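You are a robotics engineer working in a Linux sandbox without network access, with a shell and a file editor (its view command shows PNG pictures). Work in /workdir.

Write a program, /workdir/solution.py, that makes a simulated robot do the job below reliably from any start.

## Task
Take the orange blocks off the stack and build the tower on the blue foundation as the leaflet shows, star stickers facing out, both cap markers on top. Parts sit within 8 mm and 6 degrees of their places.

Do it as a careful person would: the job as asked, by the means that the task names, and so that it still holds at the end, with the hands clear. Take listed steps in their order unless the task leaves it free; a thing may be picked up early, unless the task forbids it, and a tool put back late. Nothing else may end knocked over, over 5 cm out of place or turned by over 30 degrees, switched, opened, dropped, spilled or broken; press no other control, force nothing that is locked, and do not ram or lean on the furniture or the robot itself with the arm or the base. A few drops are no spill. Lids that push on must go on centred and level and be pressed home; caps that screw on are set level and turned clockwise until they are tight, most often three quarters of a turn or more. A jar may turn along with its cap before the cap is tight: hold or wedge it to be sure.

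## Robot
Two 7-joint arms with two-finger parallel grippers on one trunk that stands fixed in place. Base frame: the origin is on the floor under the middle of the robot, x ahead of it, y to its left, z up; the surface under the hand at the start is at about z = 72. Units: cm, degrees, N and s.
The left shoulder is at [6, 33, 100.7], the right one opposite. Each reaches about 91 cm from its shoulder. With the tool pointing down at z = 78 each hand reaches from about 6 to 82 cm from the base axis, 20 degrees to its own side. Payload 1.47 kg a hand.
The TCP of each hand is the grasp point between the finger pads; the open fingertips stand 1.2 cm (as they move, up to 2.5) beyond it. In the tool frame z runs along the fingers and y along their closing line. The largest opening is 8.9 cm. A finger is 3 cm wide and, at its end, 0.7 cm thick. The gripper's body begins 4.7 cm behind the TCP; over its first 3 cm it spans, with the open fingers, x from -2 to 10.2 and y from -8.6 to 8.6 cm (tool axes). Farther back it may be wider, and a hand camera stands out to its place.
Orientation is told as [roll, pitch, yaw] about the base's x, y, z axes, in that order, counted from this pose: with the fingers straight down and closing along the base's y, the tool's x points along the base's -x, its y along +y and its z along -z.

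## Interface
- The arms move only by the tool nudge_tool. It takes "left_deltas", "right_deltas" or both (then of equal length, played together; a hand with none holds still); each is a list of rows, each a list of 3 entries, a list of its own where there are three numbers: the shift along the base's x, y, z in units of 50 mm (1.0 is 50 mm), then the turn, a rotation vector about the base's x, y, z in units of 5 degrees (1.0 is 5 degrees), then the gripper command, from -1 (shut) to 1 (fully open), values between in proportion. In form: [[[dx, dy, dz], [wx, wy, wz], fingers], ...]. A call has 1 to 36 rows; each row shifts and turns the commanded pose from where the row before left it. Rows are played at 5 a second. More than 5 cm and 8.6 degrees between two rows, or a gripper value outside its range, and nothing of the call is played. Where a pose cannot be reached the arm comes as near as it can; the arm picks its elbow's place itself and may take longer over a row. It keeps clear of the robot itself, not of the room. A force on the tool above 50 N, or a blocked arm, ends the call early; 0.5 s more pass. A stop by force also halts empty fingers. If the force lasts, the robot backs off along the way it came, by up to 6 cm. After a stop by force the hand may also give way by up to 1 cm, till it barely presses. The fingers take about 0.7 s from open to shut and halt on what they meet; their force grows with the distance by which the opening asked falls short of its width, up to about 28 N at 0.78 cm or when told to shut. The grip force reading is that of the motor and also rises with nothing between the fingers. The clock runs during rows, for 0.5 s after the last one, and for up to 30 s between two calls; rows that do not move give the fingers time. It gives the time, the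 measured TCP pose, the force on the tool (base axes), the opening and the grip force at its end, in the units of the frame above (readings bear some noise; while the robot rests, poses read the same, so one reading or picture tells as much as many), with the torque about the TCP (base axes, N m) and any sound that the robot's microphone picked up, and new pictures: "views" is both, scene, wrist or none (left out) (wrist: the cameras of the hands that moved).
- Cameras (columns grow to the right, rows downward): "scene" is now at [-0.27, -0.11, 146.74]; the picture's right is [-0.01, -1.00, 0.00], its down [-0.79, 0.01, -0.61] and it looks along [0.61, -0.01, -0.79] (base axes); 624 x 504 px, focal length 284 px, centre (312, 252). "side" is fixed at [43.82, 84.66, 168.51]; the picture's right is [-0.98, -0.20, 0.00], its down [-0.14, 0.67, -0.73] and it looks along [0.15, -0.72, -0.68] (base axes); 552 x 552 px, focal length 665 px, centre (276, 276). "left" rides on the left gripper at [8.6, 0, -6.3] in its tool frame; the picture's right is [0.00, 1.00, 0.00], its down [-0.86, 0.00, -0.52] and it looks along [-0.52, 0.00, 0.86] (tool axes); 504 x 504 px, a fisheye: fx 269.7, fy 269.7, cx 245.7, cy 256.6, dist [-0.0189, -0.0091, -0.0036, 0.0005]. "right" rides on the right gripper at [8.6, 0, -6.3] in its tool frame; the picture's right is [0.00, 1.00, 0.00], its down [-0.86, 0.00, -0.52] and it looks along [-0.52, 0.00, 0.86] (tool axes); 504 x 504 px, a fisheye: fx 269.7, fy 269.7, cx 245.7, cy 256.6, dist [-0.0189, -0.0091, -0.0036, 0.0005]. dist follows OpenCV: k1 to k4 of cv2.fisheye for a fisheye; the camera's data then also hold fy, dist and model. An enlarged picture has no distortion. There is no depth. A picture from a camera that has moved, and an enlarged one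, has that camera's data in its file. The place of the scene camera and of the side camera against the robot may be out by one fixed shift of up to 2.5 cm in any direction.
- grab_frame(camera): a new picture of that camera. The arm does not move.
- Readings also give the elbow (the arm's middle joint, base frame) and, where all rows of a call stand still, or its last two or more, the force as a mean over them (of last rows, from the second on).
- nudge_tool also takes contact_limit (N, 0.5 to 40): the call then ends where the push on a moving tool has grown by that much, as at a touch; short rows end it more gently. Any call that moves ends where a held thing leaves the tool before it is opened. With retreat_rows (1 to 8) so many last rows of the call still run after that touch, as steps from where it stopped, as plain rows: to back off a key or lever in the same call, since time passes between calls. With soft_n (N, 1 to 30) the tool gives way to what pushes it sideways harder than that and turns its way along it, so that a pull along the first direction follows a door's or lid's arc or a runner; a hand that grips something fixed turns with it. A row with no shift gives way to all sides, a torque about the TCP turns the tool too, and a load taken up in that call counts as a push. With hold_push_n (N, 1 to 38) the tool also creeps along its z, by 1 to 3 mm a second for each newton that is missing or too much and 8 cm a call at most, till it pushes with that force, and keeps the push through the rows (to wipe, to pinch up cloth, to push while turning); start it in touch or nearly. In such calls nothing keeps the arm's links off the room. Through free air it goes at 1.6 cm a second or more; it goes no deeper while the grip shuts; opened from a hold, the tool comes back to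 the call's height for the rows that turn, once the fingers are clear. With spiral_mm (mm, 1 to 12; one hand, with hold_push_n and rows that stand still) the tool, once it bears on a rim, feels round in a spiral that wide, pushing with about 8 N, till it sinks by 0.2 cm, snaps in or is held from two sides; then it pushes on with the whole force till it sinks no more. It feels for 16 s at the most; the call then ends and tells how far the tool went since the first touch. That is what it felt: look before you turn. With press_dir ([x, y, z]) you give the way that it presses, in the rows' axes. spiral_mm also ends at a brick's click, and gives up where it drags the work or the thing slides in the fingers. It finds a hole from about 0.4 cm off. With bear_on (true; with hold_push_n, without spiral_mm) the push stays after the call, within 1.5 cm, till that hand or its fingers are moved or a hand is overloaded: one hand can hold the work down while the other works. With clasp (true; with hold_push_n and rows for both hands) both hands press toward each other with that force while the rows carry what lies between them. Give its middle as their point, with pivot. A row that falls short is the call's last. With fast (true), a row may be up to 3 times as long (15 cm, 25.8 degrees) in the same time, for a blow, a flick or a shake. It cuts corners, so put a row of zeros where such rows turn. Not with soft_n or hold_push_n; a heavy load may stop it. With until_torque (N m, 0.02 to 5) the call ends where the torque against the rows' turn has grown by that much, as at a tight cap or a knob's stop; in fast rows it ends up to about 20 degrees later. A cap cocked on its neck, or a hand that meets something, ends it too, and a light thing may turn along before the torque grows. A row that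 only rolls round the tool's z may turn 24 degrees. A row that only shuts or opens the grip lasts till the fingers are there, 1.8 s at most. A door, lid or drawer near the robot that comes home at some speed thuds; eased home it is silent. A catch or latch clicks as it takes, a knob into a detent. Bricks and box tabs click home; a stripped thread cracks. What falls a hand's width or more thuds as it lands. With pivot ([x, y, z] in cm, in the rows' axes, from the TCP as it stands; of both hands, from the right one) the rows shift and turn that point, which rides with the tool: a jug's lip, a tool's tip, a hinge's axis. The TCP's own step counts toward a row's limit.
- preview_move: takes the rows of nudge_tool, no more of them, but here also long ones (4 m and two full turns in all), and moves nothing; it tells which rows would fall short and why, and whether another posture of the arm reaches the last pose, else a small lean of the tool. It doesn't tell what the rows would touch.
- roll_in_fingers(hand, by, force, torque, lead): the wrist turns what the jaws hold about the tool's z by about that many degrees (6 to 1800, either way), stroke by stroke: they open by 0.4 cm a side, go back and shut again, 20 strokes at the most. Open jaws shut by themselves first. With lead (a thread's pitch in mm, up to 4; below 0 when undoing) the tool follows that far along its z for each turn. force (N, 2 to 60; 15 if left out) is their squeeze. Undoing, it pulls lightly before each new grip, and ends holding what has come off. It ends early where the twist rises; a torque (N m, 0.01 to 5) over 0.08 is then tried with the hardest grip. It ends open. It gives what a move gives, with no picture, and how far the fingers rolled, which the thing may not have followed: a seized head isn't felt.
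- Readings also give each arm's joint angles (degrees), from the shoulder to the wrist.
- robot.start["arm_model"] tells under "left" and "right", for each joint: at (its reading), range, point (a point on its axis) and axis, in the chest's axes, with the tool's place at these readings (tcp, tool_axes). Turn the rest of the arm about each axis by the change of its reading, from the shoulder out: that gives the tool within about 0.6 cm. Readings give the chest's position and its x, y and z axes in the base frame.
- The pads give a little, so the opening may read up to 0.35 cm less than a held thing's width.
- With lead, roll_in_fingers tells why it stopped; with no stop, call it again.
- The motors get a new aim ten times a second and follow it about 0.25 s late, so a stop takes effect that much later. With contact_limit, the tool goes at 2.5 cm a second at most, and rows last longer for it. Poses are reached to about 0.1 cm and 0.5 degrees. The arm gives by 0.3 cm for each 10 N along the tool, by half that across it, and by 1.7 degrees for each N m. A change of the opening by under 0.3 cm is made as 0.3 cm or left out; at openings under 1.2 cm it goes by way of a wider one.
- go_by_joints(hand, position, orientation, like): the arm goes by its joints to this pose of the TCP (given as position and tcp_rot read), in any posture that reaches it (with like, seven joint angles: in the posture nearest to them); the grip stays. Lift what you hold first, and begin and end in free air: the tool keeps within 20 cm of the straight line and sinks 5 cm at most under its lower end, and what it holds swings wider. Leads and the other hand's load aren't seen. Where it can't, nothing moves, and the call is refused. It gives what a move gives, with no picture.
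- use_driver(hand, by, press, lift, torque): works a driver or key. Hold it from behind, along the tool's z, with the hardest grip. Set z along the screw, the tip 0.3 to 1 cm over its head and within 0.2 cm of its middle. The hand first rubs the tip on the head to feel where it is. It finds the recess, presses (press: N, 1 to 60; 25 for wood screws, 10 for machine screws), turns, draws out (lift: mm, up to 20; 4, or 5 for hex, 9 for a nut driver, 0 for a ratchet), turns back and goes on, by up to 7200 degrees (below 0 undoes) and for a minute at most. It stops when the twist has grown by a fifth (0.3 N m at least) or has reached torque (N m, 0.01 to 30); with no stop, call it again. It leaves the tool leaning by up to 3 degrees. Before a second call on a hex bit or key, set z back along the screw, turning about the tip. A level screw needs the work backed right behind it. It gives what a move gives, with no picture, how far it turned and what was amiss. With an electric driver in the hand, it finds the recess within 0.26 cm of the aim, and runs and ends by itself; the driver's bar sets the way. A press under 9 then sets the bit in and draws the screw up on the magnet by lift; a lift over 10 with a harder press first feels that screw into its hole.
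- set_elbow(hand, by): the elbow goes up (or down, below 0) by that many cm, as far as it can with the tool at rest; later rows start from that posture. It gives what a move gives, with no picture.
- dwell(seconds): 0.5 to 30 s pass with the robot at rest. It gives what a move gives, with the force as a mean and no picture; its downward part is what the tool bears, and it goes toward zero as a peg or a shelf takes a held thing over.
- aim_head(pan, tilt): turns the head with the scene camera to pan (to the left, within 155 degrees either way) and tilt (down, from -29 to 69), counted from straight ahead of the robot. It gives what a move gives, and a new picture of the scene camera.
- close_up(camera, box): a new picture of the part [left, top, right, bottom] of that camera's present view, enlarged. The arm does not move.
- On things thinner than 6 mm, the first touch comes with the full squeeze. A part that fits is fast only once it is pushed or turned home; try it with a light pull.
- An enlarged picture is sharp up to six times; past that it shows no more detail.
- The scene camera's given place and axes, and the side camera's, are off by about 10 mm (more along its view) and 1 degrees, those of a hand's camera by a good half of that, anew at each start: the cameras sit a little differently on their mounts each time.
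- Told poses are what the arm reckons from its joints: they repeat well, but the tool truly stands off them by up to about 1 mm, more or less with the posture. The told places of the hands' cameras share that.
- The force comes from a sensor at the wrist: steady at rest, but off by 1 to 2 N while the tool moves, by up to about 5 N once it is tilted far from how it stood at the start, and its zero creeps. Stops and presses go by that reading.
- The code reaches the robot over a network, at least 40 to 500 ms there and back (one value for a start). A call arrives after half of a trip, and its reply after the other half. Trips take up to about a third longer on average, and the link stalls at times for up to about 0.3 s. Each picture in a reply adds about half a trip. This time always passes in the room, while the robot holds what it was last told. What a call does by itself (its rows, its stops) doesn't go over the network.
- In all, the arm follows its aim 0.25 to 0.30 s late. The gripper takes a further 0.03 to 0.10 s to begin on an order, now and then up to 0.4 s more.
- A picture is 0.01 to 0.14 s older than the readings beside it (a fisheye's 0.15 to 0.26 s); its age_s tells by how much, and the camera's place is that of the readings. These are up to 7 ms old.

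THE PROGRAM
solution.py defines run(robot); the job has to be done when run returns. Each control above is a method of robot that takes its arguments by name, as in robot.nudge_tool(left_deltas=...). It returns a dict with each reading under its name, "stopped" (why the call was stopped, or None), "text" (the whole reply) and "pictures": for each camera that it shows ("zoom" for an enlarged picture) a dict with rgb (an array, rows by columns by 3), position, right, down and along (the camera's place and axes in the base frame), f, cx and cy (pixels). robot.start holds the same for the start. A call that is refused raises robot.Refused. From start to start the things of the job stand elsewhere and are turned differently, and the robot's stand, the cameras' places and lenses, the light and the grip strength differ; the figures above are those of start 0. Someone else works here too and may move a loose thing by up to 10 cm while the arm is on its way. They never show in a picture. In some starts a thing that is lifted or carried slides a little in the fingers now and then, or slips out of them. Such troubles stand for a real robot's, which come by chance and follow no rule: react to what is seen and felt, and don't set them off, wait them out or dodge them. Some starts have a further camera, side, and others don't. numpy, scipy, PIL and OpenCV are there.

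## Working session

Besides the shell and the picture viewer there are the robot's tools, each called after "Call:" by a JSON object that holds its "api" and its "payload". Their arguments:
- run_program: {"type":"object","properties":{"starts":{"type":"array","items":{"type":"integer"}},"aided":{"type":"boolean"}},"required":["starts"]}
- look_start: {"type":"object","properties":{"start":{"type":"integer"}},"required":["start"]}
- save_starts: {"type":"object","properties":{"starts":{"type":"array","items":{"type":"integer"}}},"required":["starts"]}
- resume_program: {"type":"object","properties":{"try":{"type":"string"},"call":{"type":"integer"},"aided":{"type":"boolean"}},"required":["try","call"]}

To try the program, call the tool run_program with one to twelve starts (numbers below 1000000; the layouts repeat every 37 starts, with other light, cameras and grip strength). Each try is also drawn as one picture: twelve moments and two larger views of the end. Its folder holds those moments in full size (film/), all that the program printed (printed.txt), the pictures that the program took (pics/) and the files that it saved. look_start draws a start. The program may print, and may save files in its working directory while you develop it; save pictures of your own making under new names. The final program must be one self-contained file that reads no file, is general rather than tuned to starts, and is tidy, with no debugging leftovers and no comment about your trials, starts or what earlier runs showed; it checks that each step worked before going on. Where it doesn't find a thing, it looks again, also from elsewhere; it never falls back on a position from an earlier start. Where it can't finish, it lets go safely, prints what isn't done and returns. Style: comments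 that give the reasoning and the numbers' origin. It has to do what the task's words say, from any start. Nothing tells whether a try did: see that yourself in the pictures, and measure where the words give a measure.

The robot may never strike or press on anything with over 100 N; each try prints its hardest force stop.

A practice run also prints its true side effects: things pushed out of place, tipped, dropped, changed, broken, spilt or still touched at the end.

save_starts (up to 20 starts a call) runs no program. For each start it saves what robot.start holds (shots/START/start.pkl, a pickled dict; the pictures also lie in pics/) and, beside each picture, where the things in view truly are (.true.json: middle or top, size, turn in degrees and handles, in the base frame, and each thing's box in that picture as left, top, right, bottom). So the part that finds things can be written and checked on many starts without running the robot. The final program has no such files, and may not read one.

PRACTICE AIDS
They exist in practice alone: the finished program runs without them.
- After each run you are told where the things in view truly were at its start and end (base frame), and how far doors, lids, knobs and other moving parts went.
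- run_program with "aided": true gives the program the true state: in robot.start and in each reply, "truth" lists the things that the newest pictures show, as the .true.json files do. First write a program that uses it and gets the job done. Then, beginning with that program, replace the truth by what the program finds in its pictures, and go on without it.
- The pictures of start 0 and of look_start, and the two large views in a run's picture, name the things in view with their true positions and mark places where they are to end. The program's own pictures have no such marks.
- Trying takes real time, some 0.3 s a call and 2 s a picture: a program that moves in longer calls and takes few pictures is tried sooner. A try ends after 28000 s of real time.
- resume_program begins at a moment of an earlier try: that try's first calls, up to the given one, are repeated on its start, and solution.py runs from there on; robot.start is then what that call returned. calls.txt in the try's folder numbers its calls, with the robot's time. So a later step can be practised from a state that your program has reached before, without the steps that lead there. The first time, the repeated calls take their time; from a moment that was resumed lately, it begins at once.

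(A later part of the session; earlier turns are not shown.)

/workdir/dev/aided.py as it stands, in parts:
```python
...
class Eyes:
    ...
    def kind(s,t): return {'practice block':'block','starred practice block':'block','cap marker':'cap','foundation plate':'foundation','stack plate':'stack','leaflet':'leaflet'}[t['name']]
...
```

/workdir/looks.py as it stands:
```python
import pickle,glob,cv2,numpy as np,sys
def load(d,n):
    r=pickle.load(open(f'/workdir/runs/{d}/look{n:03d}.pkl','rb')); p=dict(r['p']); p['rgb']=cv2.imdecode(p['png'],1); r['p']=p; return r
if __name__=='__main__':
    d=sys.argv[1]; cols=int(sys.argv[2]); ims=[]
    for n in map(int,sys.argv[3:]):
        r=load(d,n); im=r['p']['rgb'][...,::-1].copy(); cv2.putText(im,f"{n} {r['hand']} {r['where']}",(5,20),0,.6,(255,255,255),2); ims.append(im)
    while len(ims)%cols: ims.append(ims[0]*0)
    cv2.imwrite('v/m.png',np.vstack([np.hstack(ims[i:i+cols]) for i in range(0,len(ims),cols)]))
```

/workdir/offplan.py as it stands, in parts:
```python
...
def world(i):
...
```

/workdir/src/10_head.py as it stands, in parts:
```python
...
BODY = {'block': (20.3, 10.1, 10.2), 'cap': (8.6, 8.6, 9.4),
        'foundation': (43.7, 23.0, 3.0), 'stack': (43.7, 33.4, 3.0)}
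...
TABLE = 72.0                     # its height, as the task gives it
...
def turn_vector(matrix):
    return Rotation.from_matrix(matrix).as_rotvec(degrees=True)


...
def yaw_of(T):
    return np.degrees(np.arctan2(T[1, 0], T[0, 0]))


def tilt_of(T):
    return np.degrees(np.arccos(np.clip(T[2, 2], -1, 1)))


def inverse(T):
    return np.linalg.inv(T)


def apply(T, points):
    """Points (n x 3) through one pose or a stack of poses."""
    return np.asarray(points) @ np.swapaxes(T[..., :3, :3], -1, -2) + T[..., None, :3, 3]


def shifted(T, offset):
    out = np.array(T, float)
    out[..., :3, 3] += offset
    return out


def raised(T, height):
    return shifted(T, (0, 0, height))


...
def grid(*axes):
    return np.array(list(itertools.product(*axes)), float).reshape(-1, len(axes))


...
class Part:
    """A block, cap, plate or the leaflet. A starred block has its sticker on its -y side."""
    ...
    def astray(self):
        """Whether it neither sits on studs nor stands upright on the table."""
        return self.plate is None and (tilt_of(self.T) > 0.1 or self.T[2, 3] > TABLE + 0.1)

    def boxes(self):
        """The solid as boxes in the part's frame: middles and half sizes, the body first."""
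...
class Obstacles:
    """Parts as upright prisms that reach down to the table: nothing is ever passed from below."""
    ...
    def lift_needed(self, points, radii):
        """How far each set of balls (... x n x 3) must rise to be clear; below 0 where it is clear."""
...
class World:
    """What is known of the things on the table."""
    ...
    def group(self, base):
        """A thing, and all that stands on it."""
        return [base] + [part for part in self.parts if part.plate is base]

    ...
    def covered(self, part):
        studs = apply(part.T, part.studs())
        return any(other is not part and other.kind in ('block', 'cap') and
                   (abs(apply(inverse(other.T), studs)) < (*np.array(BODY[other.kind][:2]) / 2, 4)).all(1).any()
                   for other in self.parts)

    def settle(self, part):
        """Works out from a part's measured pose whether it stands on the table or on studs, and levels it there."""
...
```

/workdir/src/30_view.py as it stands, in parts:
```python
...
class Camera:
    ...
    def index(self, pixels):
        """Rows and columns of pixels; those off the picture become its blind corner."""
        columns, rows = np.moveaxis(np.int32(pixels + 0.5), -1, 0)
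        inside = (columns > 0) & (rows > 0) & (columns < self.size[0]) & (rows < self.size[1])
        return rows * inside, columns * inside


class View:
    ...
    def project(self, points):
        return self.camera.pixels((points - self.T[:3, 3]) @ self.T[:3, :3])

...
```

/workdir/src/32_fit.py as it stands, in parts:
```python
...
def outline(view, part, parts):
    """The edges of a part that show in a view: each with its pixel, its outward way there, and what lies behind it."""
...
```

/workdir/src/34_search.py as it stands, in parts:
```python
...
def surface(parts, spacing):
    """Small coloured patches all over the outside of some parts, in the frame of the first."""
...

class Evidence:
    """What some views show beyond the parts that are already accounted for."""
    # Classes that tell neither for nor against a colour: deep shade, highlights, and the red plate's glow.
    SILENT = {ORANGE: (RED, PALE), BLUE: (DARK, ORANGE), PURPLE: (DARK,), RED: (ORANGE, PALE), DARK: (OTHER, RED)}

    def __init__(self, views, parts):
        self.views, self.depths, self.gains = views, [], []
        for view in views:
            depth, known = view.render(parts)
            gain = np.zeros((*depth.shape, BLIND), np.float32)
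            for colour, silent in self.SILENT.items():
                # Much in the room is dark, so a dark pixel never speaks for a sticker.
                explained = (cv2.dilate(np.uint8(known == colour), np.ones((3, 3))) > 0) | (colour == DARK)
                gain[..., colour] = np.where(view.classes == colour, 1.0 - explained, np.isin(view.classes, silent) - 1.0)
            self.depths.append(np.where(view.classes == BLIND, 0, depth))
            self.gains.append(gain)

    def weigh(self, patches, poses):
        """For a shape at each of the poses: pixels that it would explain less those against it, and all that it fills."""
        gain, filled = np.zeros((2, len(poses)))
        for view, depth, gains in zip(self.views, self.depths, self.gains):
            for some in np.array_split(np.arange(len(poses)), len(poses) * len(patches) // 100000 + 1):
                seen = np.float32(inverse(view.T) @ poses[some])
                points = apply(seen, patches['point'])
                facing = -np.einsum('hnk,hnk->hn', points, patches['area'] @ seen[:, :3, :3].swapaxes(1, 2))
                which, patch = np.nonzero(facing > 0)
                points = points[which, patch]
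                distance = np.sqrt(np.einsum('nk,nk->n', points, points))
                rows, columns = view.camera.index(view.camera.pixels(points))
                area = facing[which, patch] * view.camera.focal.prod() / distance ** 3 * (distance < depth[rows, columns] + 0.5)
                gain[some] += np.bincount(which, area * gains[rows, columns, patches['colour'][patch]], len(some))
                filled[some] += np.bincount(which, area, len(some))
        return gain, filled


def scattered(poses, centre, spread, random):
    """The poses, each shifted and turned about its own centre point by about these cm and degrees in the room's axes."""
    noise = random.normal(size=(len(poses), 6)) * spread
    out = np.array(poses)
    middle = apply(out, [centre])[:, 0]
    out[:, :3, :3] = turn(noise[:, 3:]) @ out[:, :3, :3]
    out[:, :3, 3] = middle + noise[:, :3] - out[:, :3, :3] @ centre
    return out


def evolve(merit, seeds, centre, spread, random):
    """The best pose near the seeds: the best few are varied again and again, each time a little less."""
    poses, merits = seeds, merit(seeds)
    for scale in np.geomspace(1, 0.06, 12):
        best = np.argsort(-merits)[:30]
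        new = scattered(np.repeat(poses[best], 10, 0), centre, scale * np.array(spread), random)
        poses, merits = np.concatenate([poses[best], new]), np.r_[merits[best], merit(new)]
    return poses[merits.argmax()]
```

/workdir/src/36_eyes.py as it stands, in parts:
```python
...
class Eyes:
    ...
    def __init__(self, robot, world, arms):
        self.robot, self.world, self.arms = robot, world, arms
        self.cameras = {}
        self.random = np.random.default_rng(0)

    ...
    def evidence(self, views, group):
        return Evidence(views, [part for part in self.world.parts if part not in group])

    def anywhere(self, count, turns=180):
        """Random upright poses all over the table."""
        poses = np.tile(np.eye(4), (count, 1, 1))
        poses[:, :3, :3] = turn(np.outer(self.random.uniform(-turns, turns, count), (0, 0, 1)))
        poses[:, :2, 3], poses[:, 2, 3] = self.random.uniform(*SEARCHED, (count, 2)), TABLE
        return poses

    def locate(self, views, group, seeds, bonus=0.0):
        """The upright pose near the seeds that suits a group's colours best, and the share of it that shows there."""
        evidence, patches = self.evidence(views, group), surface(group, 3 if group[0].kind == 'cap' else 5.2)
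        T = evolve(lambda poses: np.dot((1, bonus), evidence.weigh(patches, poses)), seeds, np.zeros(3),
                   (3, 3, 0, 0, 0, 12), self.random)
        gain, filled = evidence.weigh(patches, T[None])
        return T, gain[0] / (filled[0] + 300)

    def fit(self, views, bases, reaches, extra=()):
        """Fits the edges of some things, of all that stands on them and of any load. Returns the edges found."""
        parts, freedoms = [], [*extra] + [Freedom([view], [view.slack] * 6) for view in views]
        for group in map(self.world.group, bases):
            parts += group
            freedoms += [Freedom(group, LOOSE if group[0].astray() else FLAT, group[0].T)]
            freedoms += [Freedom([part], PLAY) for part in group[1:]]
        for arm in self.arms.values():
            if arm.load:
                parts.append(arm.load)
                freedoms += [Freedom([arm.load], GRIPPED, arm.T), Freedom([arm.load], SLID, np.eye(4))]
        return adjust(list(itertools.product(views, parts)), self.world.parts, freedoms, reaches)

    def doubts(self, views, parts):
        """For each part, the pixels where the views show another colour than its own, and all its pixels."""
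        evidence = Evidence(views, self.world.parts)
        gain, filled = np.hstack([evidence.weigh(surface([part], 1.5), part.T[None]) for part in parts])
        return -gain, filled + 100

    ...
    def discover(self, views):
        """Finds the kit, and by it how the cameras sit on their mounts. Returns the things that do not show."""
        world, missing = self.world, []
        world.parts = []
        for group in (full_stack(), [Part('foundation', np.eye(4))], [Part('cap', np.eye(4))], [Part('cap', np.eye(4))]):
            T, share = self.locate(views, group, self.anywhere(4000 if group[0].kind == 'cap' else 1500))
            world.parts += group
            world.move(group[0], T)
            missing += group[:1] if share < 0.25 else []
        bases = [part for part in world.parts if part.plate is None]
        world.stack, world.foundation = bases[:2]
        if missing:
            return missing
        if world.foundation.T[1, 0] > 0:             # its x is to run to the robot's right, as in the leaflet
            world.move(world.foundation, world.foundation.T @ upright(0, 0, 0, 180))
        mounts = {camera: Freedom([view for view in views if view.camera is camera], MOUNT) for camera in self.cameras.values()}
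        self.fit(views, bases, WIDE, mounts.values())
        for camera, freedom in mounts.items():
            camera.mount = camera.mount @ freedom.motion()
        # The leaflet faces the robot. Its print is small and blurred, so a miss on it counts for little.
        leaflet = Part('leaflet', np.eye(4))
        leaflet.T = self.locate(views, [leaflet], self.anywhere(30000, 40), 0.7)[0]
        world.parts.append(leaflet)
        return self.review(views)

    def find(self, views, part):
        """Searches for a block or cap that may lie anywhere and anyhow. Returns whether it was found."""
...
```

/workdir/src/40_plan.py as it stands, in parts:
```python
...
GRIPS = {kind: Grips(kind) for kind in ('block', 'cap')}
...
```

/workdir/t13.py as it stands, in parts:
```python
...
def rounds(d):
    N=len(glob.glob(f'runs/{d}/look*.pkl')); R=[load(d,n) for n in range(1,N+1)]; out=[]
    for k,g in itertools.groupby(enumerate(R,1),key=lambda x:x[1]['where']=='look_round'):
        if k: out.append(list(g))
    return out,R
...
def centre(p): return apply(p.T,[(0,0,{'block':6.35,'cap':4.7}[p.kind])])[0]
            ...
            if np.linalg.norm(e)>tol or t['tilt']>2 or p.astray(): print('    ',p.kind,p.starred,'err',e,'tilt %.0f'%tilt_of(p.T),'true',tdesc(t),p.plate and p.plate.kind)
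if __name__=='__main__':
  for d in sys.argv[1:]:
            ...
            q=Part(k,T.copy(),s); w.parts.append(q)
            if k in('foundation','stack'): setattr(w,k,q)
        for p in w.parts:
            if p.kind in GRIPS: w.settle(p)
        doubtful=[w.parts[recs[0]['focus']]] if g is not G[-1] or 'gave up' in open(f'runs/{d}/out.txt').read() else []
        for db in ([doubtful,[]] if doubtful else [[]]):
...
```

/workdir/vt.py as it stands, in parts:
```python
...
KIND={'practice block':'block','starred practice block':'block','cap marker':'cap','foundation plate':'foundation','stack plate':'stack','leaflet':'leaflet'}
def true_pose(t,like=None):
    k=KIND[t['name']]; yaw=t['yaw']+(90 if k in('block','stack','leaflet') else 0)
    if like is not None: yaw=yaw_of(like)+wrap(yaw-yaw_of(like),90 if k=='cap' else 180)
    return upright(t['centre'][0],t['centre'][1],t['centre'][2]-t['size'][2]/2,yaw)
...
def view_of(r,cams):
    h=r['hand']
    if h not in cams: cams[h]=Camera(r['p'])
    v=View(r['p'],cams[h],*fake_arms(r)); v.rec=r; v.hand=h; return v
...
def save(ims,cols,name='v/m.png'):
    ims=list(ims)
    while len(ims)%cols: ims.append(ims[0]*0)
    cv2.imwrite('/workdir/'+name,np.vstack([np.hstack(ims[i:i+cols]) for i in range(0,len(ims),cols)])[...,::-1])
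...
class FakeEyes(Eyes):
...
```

```bash
cd /workdir && cat > t14.py <<'EOF'
"""how often does the colour search land on a part whose place is forgotten?"""
from t13 import *
rnd=np.random.default_rng(2)
def worlds(d):
    G,R=rounds(d); E=FakeEyes(); rv=E.review; E.review=lambda v:[]
    views=[view_of(r,E.cameras) for n,r in G[0]]; E.discover(views); E.review=rv; leaf=E.world.parts[-1]
    yield E,views
    for g in G[1:]:
        recs=[r for n,r in g]; w=E.world=World()
        for k,T,s in recs[0]['parts']:
            q=Part(k,T.copy(),s)
            if k!='leaflet': w.parts.append(q)
            if k in('foundation','stack'): setattr(w,k,q)
        w.parts.append(leaf)
        for p in w.parts:
            if p.kind in GRIPS: w.settle(p)
        views=[view_of(r,E.cameras) for r in recs]
        if 'gave up' in open(f'runs/{d}/out.txt').read() or g is not G[-1]:
            p=w.parts[[k for k,T,s in recs[0]['parts'][:recs[0]['focus']] if k!='leaflet'].__len__()]; p.plate=None; E.find(views,p); w.settle(p)
        E.fit(views,[p for p in w.parts if p.plate is None and p.kind!='leaflet'],NARROW)
        yield E,views
if __name__=='__main__':
  for d in sys.argv[1:]:
    for E,views in worlds(d):
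        w=E.world; out=[]
        for part in [p for p in w.parts if p.kind in GRIPS and not w.covered(p)]:
            ev,patches=E.evidence(views,[part]),surface([part],3.5 if part.kind=='block' else 3); c=np.array([0,0,BODY[part.kind][2]/2])
            B=shifted(part.T,(*rnd.normal(size=2)*8,6))
            seeds=np.concatenate([scattered([B]*2000,c,(12,12,8,90,90,90),E.random),scattered(raised(E.anywhere(6000),4),c,(0,0,4,90,90,0),E.random)])
            T=evolve(lambda P:ev.weigh(patches,P)[0],seeds,c,(3,3,3,20,20,20),E.random)
            g,f=ev.weigh(patches,np.array([part.T,T])); e=np.linalg.norm(apply(T,[c])-apply(part.T,[c])); E_=inverse(part.T)@T
            ang=min(np.linalg.norm(turn_vector(E_[:3,:3]@R)) for R in Rotation.create_group('O').as_matrix())
            out.append(f'{part.kind[0]}{e:.1f}/{ang:.0f}'+(f'[{g[0]:.0f},{g[1]:.0f},{f[0]:.0f}]' if e>1.5 or ang>10 else ''))
        print(d,*out,flush=True)
EOF
export OMP_NUM_THREADS=1; (python3 t14.py 015_start68 015_start41 015_start37 > v/a.txt 2>&1 &  python3 t14.py 013_start13 013_start1 015_start50 > v/b.txt 2>&1; wait); cat v/a.txt v/b.txt
```

```text
015_start68 b6.3/31[-3274,12709,38629] b3.6/29[-104,12858,30972] b1.5/5[1247,4620,54179] b1.2/17[5554,12717,40366] b4.3/40[9629,11109,41479] b1.4/7 c1.0/3 c1.3/6
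015_start68 b1.2/14[19558,23335,47998] b5.7/21[4647,8813,74801] b0.6/12[19976,21477,44997] b1.2/15[17028,23785,71873] b1.0/12[31489,37086,44246] b2.0/14[19240,28342,42124] c1.3/11[5515,7963,15343] c0.5/6
015_start41 b4.2/35[2973,17265,48955] b1.2/8 b2.7/59[28,2866,59381] b0.7/10[10394,12234,41527] b5.2/60[9056,10746,44350] b1.2/12[15205,16489,23679] c0.3/8 c0.9/4
015_start41 b7.0/22[6551,7689,58400] b39.9/41[3974,6145,91179] c0.6/11[4735,5936,6174] c2.2/3[5477,6193,5721]
015_start41 c0.4/15[23967,28871,32504] c1.0/10[39048,44958,48400]
015_start37 b8.3/34[-752,17235,45872] b8.2/43[1879,11251,31026] b5.6/45[-72,1854,62040] b1.8/11[10665,14240,48015] b7.2/43[8991,11097,36688] b1.2/12[13610,15756,27152] c1.1/6 c0.8/21[6747,8511,10017]
015_start37 c0.4/4 c0.7/5
013_start13 b8.7/38[462,18076,42823] b2.4/2[3064,14644,30220] b4.4/50[188,1950,52680] b1.6/20[9946,13719,33968] b2.7/28[6501,8485,32662] b2.9/18[9926,11599,19666] c0.7/9 c0.9/2
013_start13 b1.3/4 b0.8/7 b2.5/16[9579,13909,42682] b1.7/2[9743,12672,21940] b3.4/47[10250,18155,26999] b3.2/19[4049,20573,47869] b8.2/46[445,12051,25982] c1.3/11[3156,3748,5009] c1.3/17[9632,12714,14274]
013_start1 b7.5/40[-4154,10399,34227] b8.5/39[298,9253,24053] b94.3/42[-100,1861,39894] b2.6/7[2791,8820,32637] b3.1/36[5818,7231,24972] b1.4/8 c0.8/6 c0.7/5
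013_start1 b40.6/15[-6964,1339,73275] b3.4/12[4824,14074,40343] c0.9/5 c1.2/3
015_start50 b2.6/27[2331,17406,46882] b3.1/19[4888,14290,34343] b4.7/6[-491,3236,65873] b1.2/12[9388,13358,49154] b4.1/30[9848,10835,42837] b2.6/11[13142,15669,29759] c1.0/7 c1.1/6
015_start50 b1.2/15[20949,27801,28676] b3.8/13[23461,28251,41345] b1.6/10[10731,14755,62887] b0.7/10 b1.7/27[13207,19921,35945] b2.8/12[13471,16727,27298] b7.7/44[9992,23784,56268] b2.5/4[10856,21417,41448] c1.4/5 c1.0/13[12750,15557,16820]
015_start50 c1.3/6 c0.5/18[25504,33414,41493]
```

```bash
cd /workdir && cat > t15.py <<'EOF'
from t14 import *
E,views=next(worlds('015_start68')); w=E.world; part=[p for p in w.parts if p.kind in GRIPS and not w.covered(p)][0]
ev,patches=E.evidence(views,[part]),surface([part],3.5); c=np.array([0,0,5.1]); B=part.T
seeds=scattered([B]*2000,c,(12,12,8,90,90,90),E.random)
T=evolve(lambda P:ev.weigh(patches,P)[0],seeds,c,(3,3,3,20,20,20),E.random); ims=[]
for v,g,dep in zip(views,ev.gains,ev.depths):
    im=np.uint8(v.rgb*.6); im[g[...,ORANGE]>0]=(0,255,0); im[(g[...,ORANGE]==0)&(v.classes!=ORANGE)]=(90,90,200)
    for P,col in((B,(255,255,255)),(T,(255,0,0))):
        pts=apply(P,patches['point']); face=np.sum((pts-v.T[:3,3])*(patches['area']@P[:3,:3].T),1)<0
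        for q,k in zip(v.project(pts[face]),patches['colour'][face]): cv2.circle(im,tuple(np.int32(q)),2,col,-1 if k==ORANGE else 1)
    ims.append(im); e1=Evidence([v],[p for p in w.parts if p is not part]); print(np.round(e1.weigh(patches,np.array([B,T]))).ravel(),(g[...,ORANGE]>0).sum())
save([ims[k] for k in(0,1,2,3,4,9)],3)
EOF
python3 t15.py
```

```text
[ 591. 2008. 3722. 2747.] 2351
[-711. 1934. 2021. 2292.] 1824
[ 529. 2331. 3594. 2752.] 2451
[ 687. 3596. 7234. 6439.] 3394
[-1530.  1288.  7583.  6934.] 1710
[-468.    0. 3249. 2571.] 1737
[-259.    0. 1367.  987.] 2090
[-495.    0. 1766.  136.] 2175
[-1207.   997.  5602.  4886.] 1877
[-412.  278. 2493.  278.] 873
```

View /workdir/v/m.png

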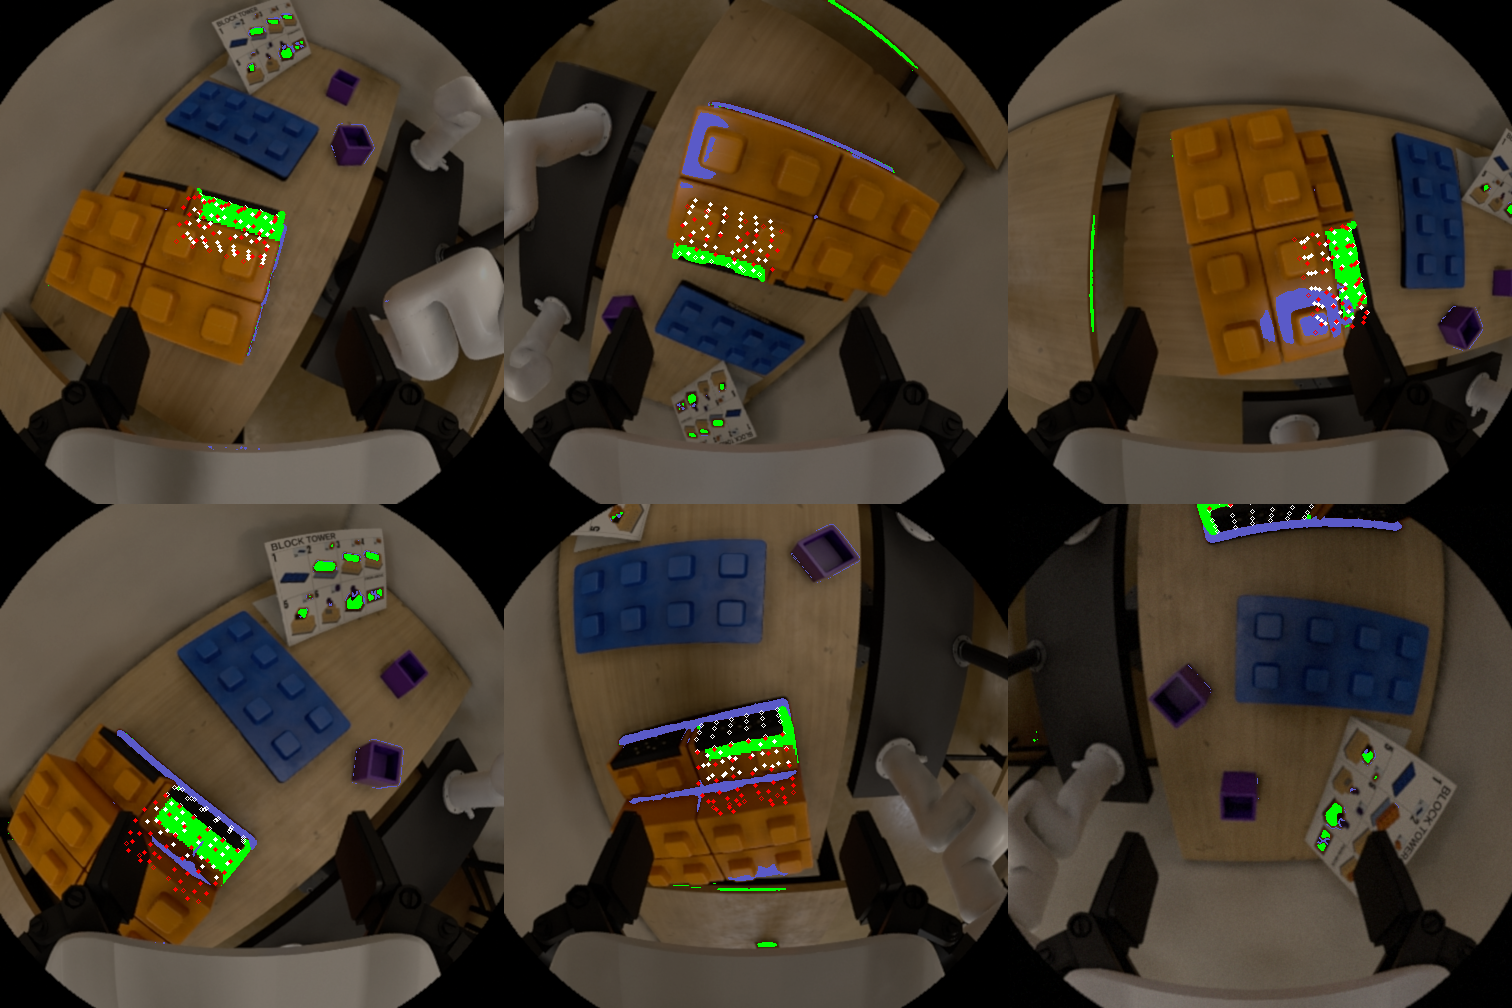

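```bash
cd /workdir && python3 - <<'EOF'
def sub(f,a,b,n=1):
    s=open(f).read(); assert s.count(a)>=1,(f,a); open(f,'w').write(s.replace(a,b) if n==0 else s.replace(a,b,n))
sub('src/34_search.py','''                # Much in the room is dark, so a dark pixel never speaks for a sticker.
                explained = (cv2.dilate(np.uint8(known == colour), np.ones((3, 3))) > 0) | (colour == DARK)
''','''                explained = cv2.dilate(np.uint8(known == colour), np.ones((3, 3))) > 0
''')
sub('src/34_search.py','''    def __init__(self, views, parts):
        self.views, self.depths''','''    def __init__(self, views, parts, best=1.0, blur=9):
        self.views, self.depths''')
sub('src/34_search.py','''np.where(view.classes == colour, 1.0 - explained,''','''np.where(view.classes == colour, best * ~explained,''')
sub('src/34_search.py','''self.gains.append(gain)''','''self.gains.append(cv2.blur(gain, (blur, blur)))''')
sub('src/36_eyes.py','evidence = Evidence(views, self.world.parts)','evidence = Evidence(views, self.world.parts, 0.0, 1)')
EOF
cat > t14b.py <<'EOF'
from t14 import *
def shell(part,shrink):
    h=np.array(BODY[part.kind])/2; P=grid(np.linspace(-1,1,7 if part.kind=='block' else 3),[-1,0,1],[-1,0,1])
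    P=P[(abs(P)==1).sum(1)>=2]; return P*(h-shrink)+(0,0,h[2])
VAR=[(3.5,9,0),(3.5,13,.1),(2.3,9,.1),(2.3,5,.1)]
R=collections.defaultdict(list) if 0 else {v:[] for v in VAR}
for d in sys.argv[1:]:
    for E,views in worlds(d):
        w=E.world
        for part in [p for p in w.parts if p.kind in GRIPS and not w.covered(p)][::2]:
            c=np.array([0,0,BODY[part.kind][2]/2]); B=shifted(part.T,(*rnd.normal(size=2)*8,6)); ob=Obstacles([p for p in w.parts if p is not part],TABLE,(200,-200)); sh=shell(part,.5)
            seeds=np.concatenate([scattered([B]*2000,c,(12,12,8,90,90,90),E.random),scattered(raised(E.anywhere(3000),4),c,(0,0,4,90,90,0),E.random)])
            for sp,blur,pen in VAR:
                ev,patches=Evidence(views,[p for p in w.parts if p is not part],1.0,blur),surface([part],sp); t=time.time()
                def merit(P):
                    g,f=ev.weigh(patches,P); return g-pen*f*np.clip(ob.lift_needed(apply(P,sh),.01),0,4)
                T=evolve(merit,seeds,c,(3,3,3,20,20,20),E.random); m=merit(np.array([part.T,T]))
                e=np.linalg.norm(apply(T,[c])-apply(part.T,[c])); E_=inverse(part.T)@T
                ang=min(np.linalg.norm(turn_vector(E_[:3,:3]@R)) for R in Rotation.create_group('O').as_matrix())
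                R[sp,blur,pen].append((e,ang,m[0]>m[1],time.time()-t))
for k,v in R.items():
    v=np.array(v); print(k,len(v),'pos',np.percentile(v[:,0],(25,50,75,90)),'ang',np.percentile(v[:,1],(25,50,75,90)),'good %.2f'%np.mean((v[:,0]<1.6)&(v[:,1]<12)),'true better %.2f t %.1f'%tuple(v[:,2:].mean(0)))
EOF
export OMP_NUM_THREADS=1; (python3 t14b.py 015_start68 015_start41 > v/a.txt 2>&1 &  python3 t14b.py 013_start13 015_start50 > v/b.txt 2>&1; wait); cat v/a.txt v/b.txt
```

```text
(3.5, 9, 0) 15 pos [ 0.71  1.25  4.41 15.6 ] ang [ 7.34 15.41 23.65 30.29] good 0.47 true better 0.00 t 0.7
(3.5, 13, 0.1) 15 pos [ 1.04 13.58 22.1  40.44] ang [29.24 41.93 47.57 52.58] good 0.20 true better 0.33 t 0.7
(2.3, 9, 0.1) 15 pos [ 0.53 14.96 27.1  60.84] ang [ 9.26 44.68 49.35 52.07] good 0.27 true better 0.33 t 1.5
(2.3, 5, 0.1) 15 pos [ 0.5  14.66 26.49 36.8 ] ang [13.99 36.03 42.82 46.37] good 0.20 true better 0.40 t 1.4
(3.5, 9, 0) 19 pos [ 1.03  3.25 17.74 32.94] ang [16.5  28.02 40.1  41.72] good 0.16 true better 0.00 t 0.7
(3.5, 13, 0.1) 19 pos [ 0.72  8.71 21.15 38.51] ang [14.88 22.85 40.79 49.41] good 0.16 true better 0.32 t 0.7
(2.3, 9, 0.1) 19 pos [ 0.88 13.73 24.62 73.15] ang [10.51 31.54 40.59 42.58] good 0.32 true better 0.37 t 1.4
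(2.3, 5, 0.1) 19 pos [ 1.42  9.33 18.69 26.17] ang [ 9.78 23.31 42.86 45.  ] good 0.32 true better 0.32 t 1.4
```

```bash
cd /workdir && sed -e 's/^VAR=.*/VAR=[(2.3,9,.1)]/' -e "s/^                R\[sp,blur,pen\].*/                print(part.kind,part.starred,part.middle().round(),'found',apply(T,[c])[0].round(),'%.0f'%ang,m.round(),np.round(ev.weigh(patches,np.array([part.T,T]))).ravel())/" -e '/^for k,v in R/,$d' t14b.py > t14c.py; export OMP_NUM_THREADS=1; (python3 t14c.py 015_start68 > v/a.txt 2>&1 &  python3 t14c.py 013_start13 > v/b.txt 2>&1; wait); cat v/a.txt v/b.txt
```

```text
block True [47. 26. 80.] found [ 84. -41.  83.] 33 [17447.   353.] [17447.   818. 35965.  1165.]
block False [45. 36. 90.] found [ 83. -55.  87.] 50 [1459.  197.] [ 1459.   447. 48551.   624.]
block False [65. 41. 90.] found [75. 44. 79.] 42 [6709. 1136.] [ 6709.  2531. 37640.  3488.]
cap False [ 31. -15.  77.] found [ 31. -15.  77.] 9 [4988. 5360.] [ 4988.  5360. 15461. 14998.]
block False [75. -2. 90.] found [83. -7. 82.] 53 [14337.  2228.] [14337.  5348. 43098.  7800.]
block False [ 75. -12.  90.] found [ 92. -17.  79.] 14 [13815.  3301.] [13815.  3301. 40481. 10553.]
block True [44. 10. 80.] found [44. 10. 80.] 4 [33249. 33898.] [33249. 33898. 44090. 44898.]
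cap False [ 31. -15.  77.] found [ 78. -47.  78.] 52 [3496.    0.] [ 3496.     0. 15343.     0.]
block True [53. 12. 80.] found [ 54.  13. 102.] 14 [ 7569. 42321.] [15369. 42321. 19499. 90742.]
block False [53. 22. 90.] found [ 54.  16. 102.] 43 [ 1673. 36595.] [ 5910. 36595. 10591. 84714.]
block False [74. 22. 90.] found [54. 19. 93.] 43 [  134. 20959.] [ 3290. 39677.  7890. 46795.]
cap False [ 79. -28.  77.] found [ 79. -28.  77.] 9 [4890. 5160.] [4890. 5160. 9762. 9451.]
block False [ 44. -47.  80.] found [58. 18. 92.] 39 [19805. 20420.] [19805. 39351. 25400. 47328.]
block False [53. 33. 90.] found [ 54.  15. 102.] 43 [ 7678. 36550.] [ 7678. 36550. 32326. 78597.]
block False [53. 22. 80.] found [56. 18. 93.] 46 [  121. 20915.] [  311. 40931.   475. 50040.]
block True [74. 12. 80.] found [ 60.  16. 103.] 24 [ 3164. 24276.] [ 7245. 25049. 10203. 70916.]
cap False [60. -2. 77.] found [60. -2. 78.] 12 [ 8936. 10232.] [ 8936. 10232. 13591. 12813.]
```

```bash
cd /workdir && cat >> vt.py <<'EOF'
def overlay(v,parts):
    im=np.uint8(255*(v.rgb/255)**.8).copy()
    for p in parts:
        if p.kind=='leaflet': continue
        for q in outline(v,p,parts)[1]: cv2.circle(im,tuple(np.int32(q*16)),14,(0,255,255) if not(p.kind in GRIPS and p.astray()) else (0,255,0),-1,cv2.LINE_AA,4)
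    return im
EOF
cat > t15.py <<'EOF'
from t14 import *
E,views=list(worlds('013_start13'))[1]; w=E.world
for p in w.parts: print(p.kind,p.T[:3,3],round(tilt_of(p.T)))
save([overlay(views[k],w.parts) for k in(0,1,2,3,4,7)],3)
EOF
python3 t15.py
```

```text
foundation [ 45.35 -31.89  72.  ] 0
block [ 43.84 -47.24  75.  ] 0
block [73.85 22.6  85.2 ] 0
block [53.04 32.51 85.2 ] 0
block [73.5  32.64 85.2 ] 0
block [53.12 22.28 75.  ] 0
block [73.78 22.48 75.  ] 0
block [53.18 32.45 75.  ] 0
block [73.63 32.66 75.  ] 0
block [53.23 12.   75.  ] 0
block [73.85 12.19 75.  ] 0
cap [ 49.07 -66.09  72.  ] 0
cap [59.83 -1.88 72.  ] 0
stack [63.43 22.39 72.  ] 0
leaflet [61.02 13.22 72.  ] 0
```

View /workdir/v/m.png

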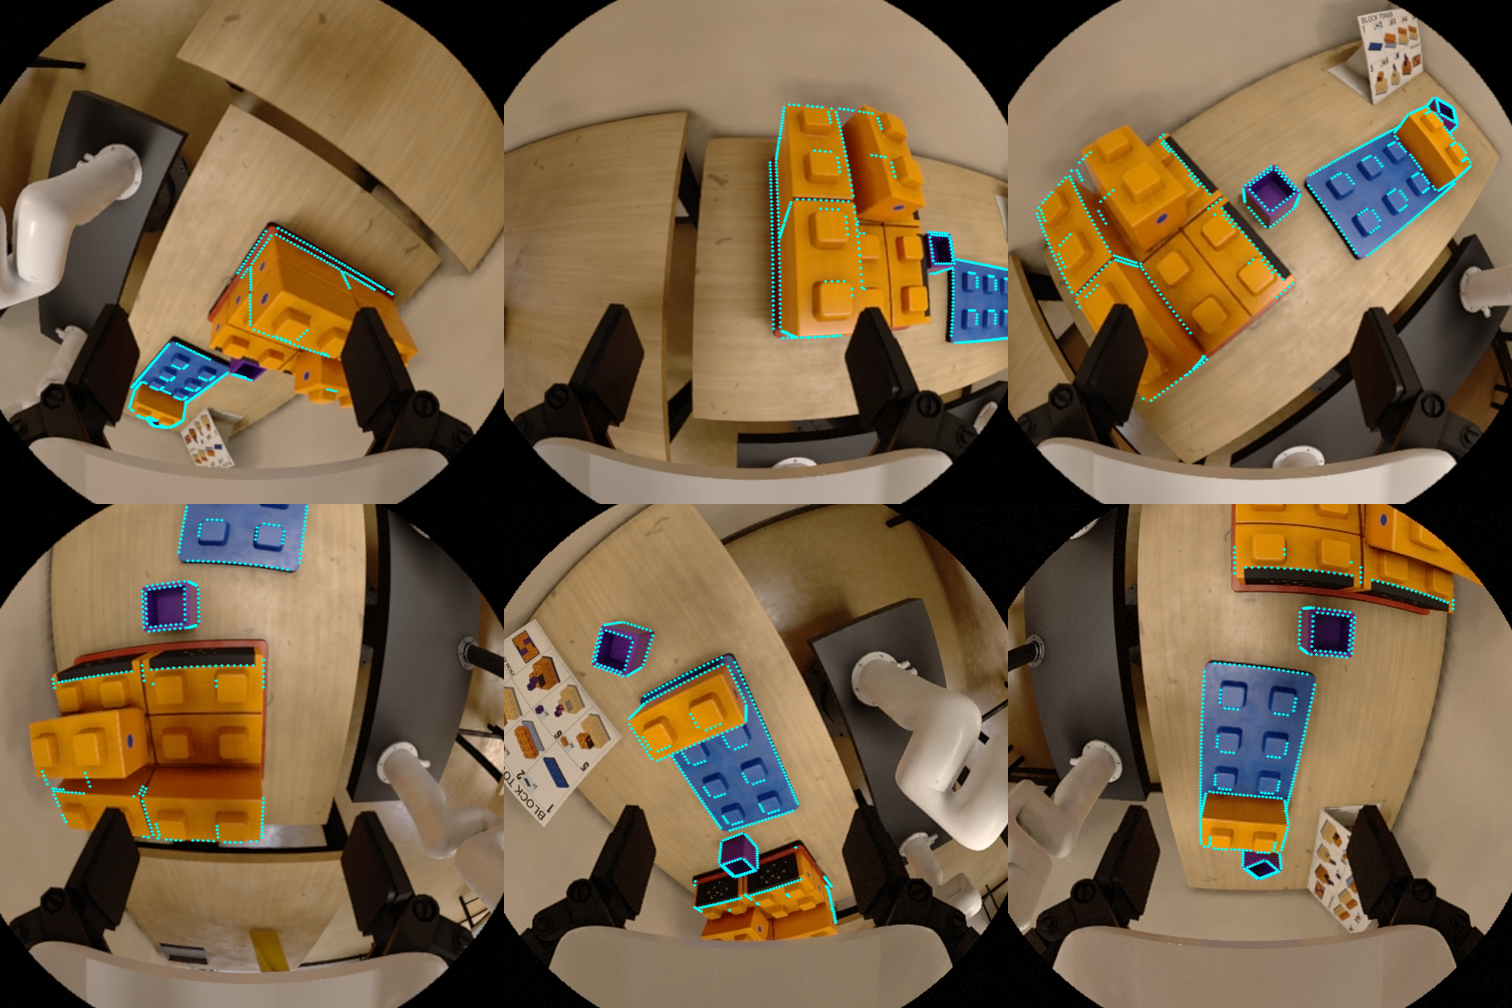

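```bash
cd /workdir && python3 - <<'EOF'
def sub(f,a,b,n=1):
    s=open(f).read(); assert s.count(a)>=1,(f,a); open(f,'w').write(s.replace(a,b) if n==0 else s.replace(a,b,n))
sub('src/34_search.py','best=1.0, blur=9):','hit=1.0, miss=1.0, blur=7):')
sub('src/34_search.py','''np.where(view.classes == colour, best * ~explained, np.isin(view.classes, silent) - 1.0)''','''np.where(view.classes == colour, hit * ~explained, -miss * ~np.isin(view.classes, silent))''')
sub('src/34_search.py','''        self.views, self.depths, self.gains = views, [], []''','''        self.views, self.parts, self.depths, self.gains = views, parts, [], []''')
sub('src/34_search.py','''        return gain, filled

''','''        return gain, filled

    def overlap(self, part, poses):
        """How deep the part's body would lie in the table or in other parts at each of the poses, on average."""
        middle, half = (box[0] for box in part.boxes())
        points = np.float32(apply(poses, middle + half * grid(*[np.linspace(-0.95, 0.95, n) for n in (6, 4, 4)])))
        depth = np.maximum(TABLE - points[..., 2], 0)
        for other in self.parts:
            middle, half = (np.float32(box[0]) for box in other.boxes())
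            near = np.linalg.norm(poses[:, :3, 3] - other.T[:3, 3], axis=1) < 45
            inside = half - abs(apply(np.float32(inverse(other.T)), points[near]) - middle)
            depth[near] = np.maximum(depth[near], inside.min(2))
        return depth.mean(1)

    def merit(self, group, spacing):
        """A function that rates poses for a group of parts."""
        patches = surface(group, spacing)

        def rate(poses):
            gain, filled = self.weigh(patches, poses)
            return gain - PENALTY * filled * self.overlap(group[0], poses)
        return rate

''')
sub('src/34_search.py','class Evidence:','PENALTY=1.0\nclass Evidence:')
sub('src/36_eyes.py','evidence = Evidence(views, self.world.parts, 0.0, 1)','evidence = Evidence(views, self.world.parts, hit=0.0, blur=1)')
s=open('src/36_eyes.py').read()
a=s.index('    def locate('); b=s.index('    def fit(')
s=s[:a]+'''    def locate(self, views, group, seeds, miss=1.0):
        """The upright pose near the seeds that suits a group's colours best, and the share of it that shows there."""
        evidence = Evidence(views, [part for part in self.world.parts if part not in group], miss=miss)
        spacing = 3 if group[0].kind == 'cap' else 5.2
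        T = evolve(evidence.merit(group, spacing), seeds, np.zeros(3), (3, 3, 0, 0, 0, 12), self.random)
        gain, filled = evidence.weigh(surface(group, spacing), T[None])
        return T, gain[0] / (filled[0] + 300)

'''+s[b:]
s=s.replace('self.anywhere(30000, 40), 0.7)[0]','self.anywhere(30000, 40), 0.2)[0]')
open('src/36_eyes.py','w').write(s)
s=open('t14.py').read()
s=s.replace("p=w.parts[[k for k,T,s in recs[0]['parts'][:recs[0]['focus']] if k!='leaflet'].__len__()]; p.plate=None; E.find(views,p); w.settle(p)",
"""TT=[t for r in recs for t in r['truth'] if KIND[t['name']] in GRIPS]
            for p in w.parts:
                if p.kind in GRIPS and min(np.linalg.norm(centre(p)-t['centre']) for t in TT)>2:
                    t=max(TT,key=lambda t:min(np.linalg.norm(centre(q)-t['centre']) for q in w.parts if q.kind in GRIPS))
                    p.plate=None; p.T=true_pose(t); p.T=raised(p.T,.2); E.find(views,p); w.settle(p); print('found',centre(p),t['centre'],round(tilt_of(p.T)))""")
open('t14.py','w').write(s)
EOF
cat > t14b.py <<'EOF'
from t14 import *
import vt
VAR=[(3.5,7,0),(3.5,7,.5),(3.5,7,1.5),(2.3,5,1),(2.3,9,1)]
R={v:[] for v in VAR}
for d in sys.argv[1:]:
    vt.PENALTY=1
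    for E,views in worlds(d):
        w=E.world; print(d,w.parts[-1].T[:2,3],round(yaw_of(w.parts[-1].T)))
        for part in [p for p in w.parts if p.kind in GRIPS and not w.covered(p)][::2]:
            c=np.array([0,0,BODY[part.kind][2]/2]); B=shifted(part.T,(*rnd.normal(size=2)*8,6))
            seeds=np.concatenate([scattered([B]*2000,c,(12,12,8,90,90,90),E.random),scattered(raised(E.anywhere(3000),4),c,(0,0,4,90,90,0),E.random)])
            for sp,blur,pen in VAR:
                vt.PENALTY=pen; merit=Evidence(views,[p for p in w.parts if p is not part],blur=blur).merit([part],sp); t=time.time()
                T=evolve(merit,seeds,c,(3,3,3,20,20,20),E.random); m=merit(np.array([part.T,T]))
                e=np.linalg.norm(apply(T,[c])-apply(part.T,[c])); E_=inverse(part.T)@T
                ang=min(np.linalg.norm(turn_vector(E_[:3,:3]@R)) for R in Rotation.create_group('O').as_matrix())
                R[sp,blur,pen].append((e,ang,m[0]>m[1],time.time()-t))
            vt.PENALTY=1
for k,v in R.items():
    v=np.array(v); print(k,len(v),'pos',np.percentile(v[:,0],(25,50,75,90)),'ang',np.percentile(v[:,1],(25,50,75,90)),'good %.2f'%np.mean((v[:,0]<1.6)&(v[:,1]<12)),'true better %.2f t %.1f'%tuple(v[:,2:].mean(0)))
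EOF
export OMP_NUM_THREADS=1; (python3 t14b.py 015_start68 015_start41 > v/a.txt 2>&1 &  python3 t14b.py 013_start13 015_start50 > v/b.txt 2>&1; wait); cat v/a.txt v/b.txt
```

```text
015_start68 [ 75.35 -43.16] -10
found [44.    9.5  78.64] [44.0, 9.4, 78.5] 175
015_start68 [ 75.35 -43.16] -10
015_start41 [ 92.33 -53.7 ] 0
found [ 74.38 -43.49  76.7 ] [74.7, -43.6, 76.7] 0
015_start41 [ 92.33 -53.7 ] 0
015_start41 [ 92.33 -53.7 ] 0
(3.5, 7, 0) 15 pos [ 0.67  1.02  3.61 21.35] ang [ 5.73  9.76 25.55 38.3 ] good 0.53 true better 0.00 t 1.0
(3.5, 7, 0.5) 15 pos [ 0.76  1.08 16.85 67.48] ang [ 4.13  7.97 30.61 38.36] good 0.53 true better 0.13 t 0.9
(3.5, 7, 1.5) 15 pos [ 0.81  3.24 59.59 86.84] ang [ 5.11  9.85 37.51 52.75] good 0.47 true better 0.27 t 0.9
(2.3, 5, 1) 15 pos [ 0.39  5.07 76.49 87.12] ang [ 5.45 20.65 37.91 50.58] good 0.40 true better 0.53 t 1.7
(2.3, 9, 1) 15 pos [ 0.5   0.96 79.63 88.33] ang [ 4.51 17.61 47.09 50.54] good 0.47 true better 0.47 t 1.6
013_start13 [ 76.58 -70.17] 3
found [73.77 18.69 92.74] [73.9, 18.7, 92.8] 16
013_start13 [ 76.58 -70.17] 3
015_start50 [ 76.78 -69.88] 3
015_start50 [ 76.78 -69.88] 3
015_start50 [ 76.78 -69.88] 3
(3.5, 7, 0) 19 pos [ 1.12  2.98  3.79 10.38] ang [ 7.44 19.26 41.43 44.67] good 0.32 true better 0.00 t 0.9
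(3.5, 7, 0.5) 19 pos [ 0.92  2.25  8.07 37.01] ang [ 6.9  11.07 31.73 53.72] good 0.37 true better 0.11 t 0.9
(3.5, 7, 1.5) 19 pos [ 1.15  1.74 15.27 93.72] ang [ 6.64 12.79 33.88 46.89] good 0.42 true better 0.16 t 0.9
(2.3, 5, 1) 19 pos [ 0.75  1.23  7.81 82.97] ang [ 5.58  8.77 23.48 36.9 ] good 0.53 true better 0.32 t 1.6
(2.3, 9, 1) 19 pos [ 0.64  0.92  6.75 40.28] ang [ 5.01  9.34 29.01 36.18] good 0.58 true better 0.26 t 1.6
```

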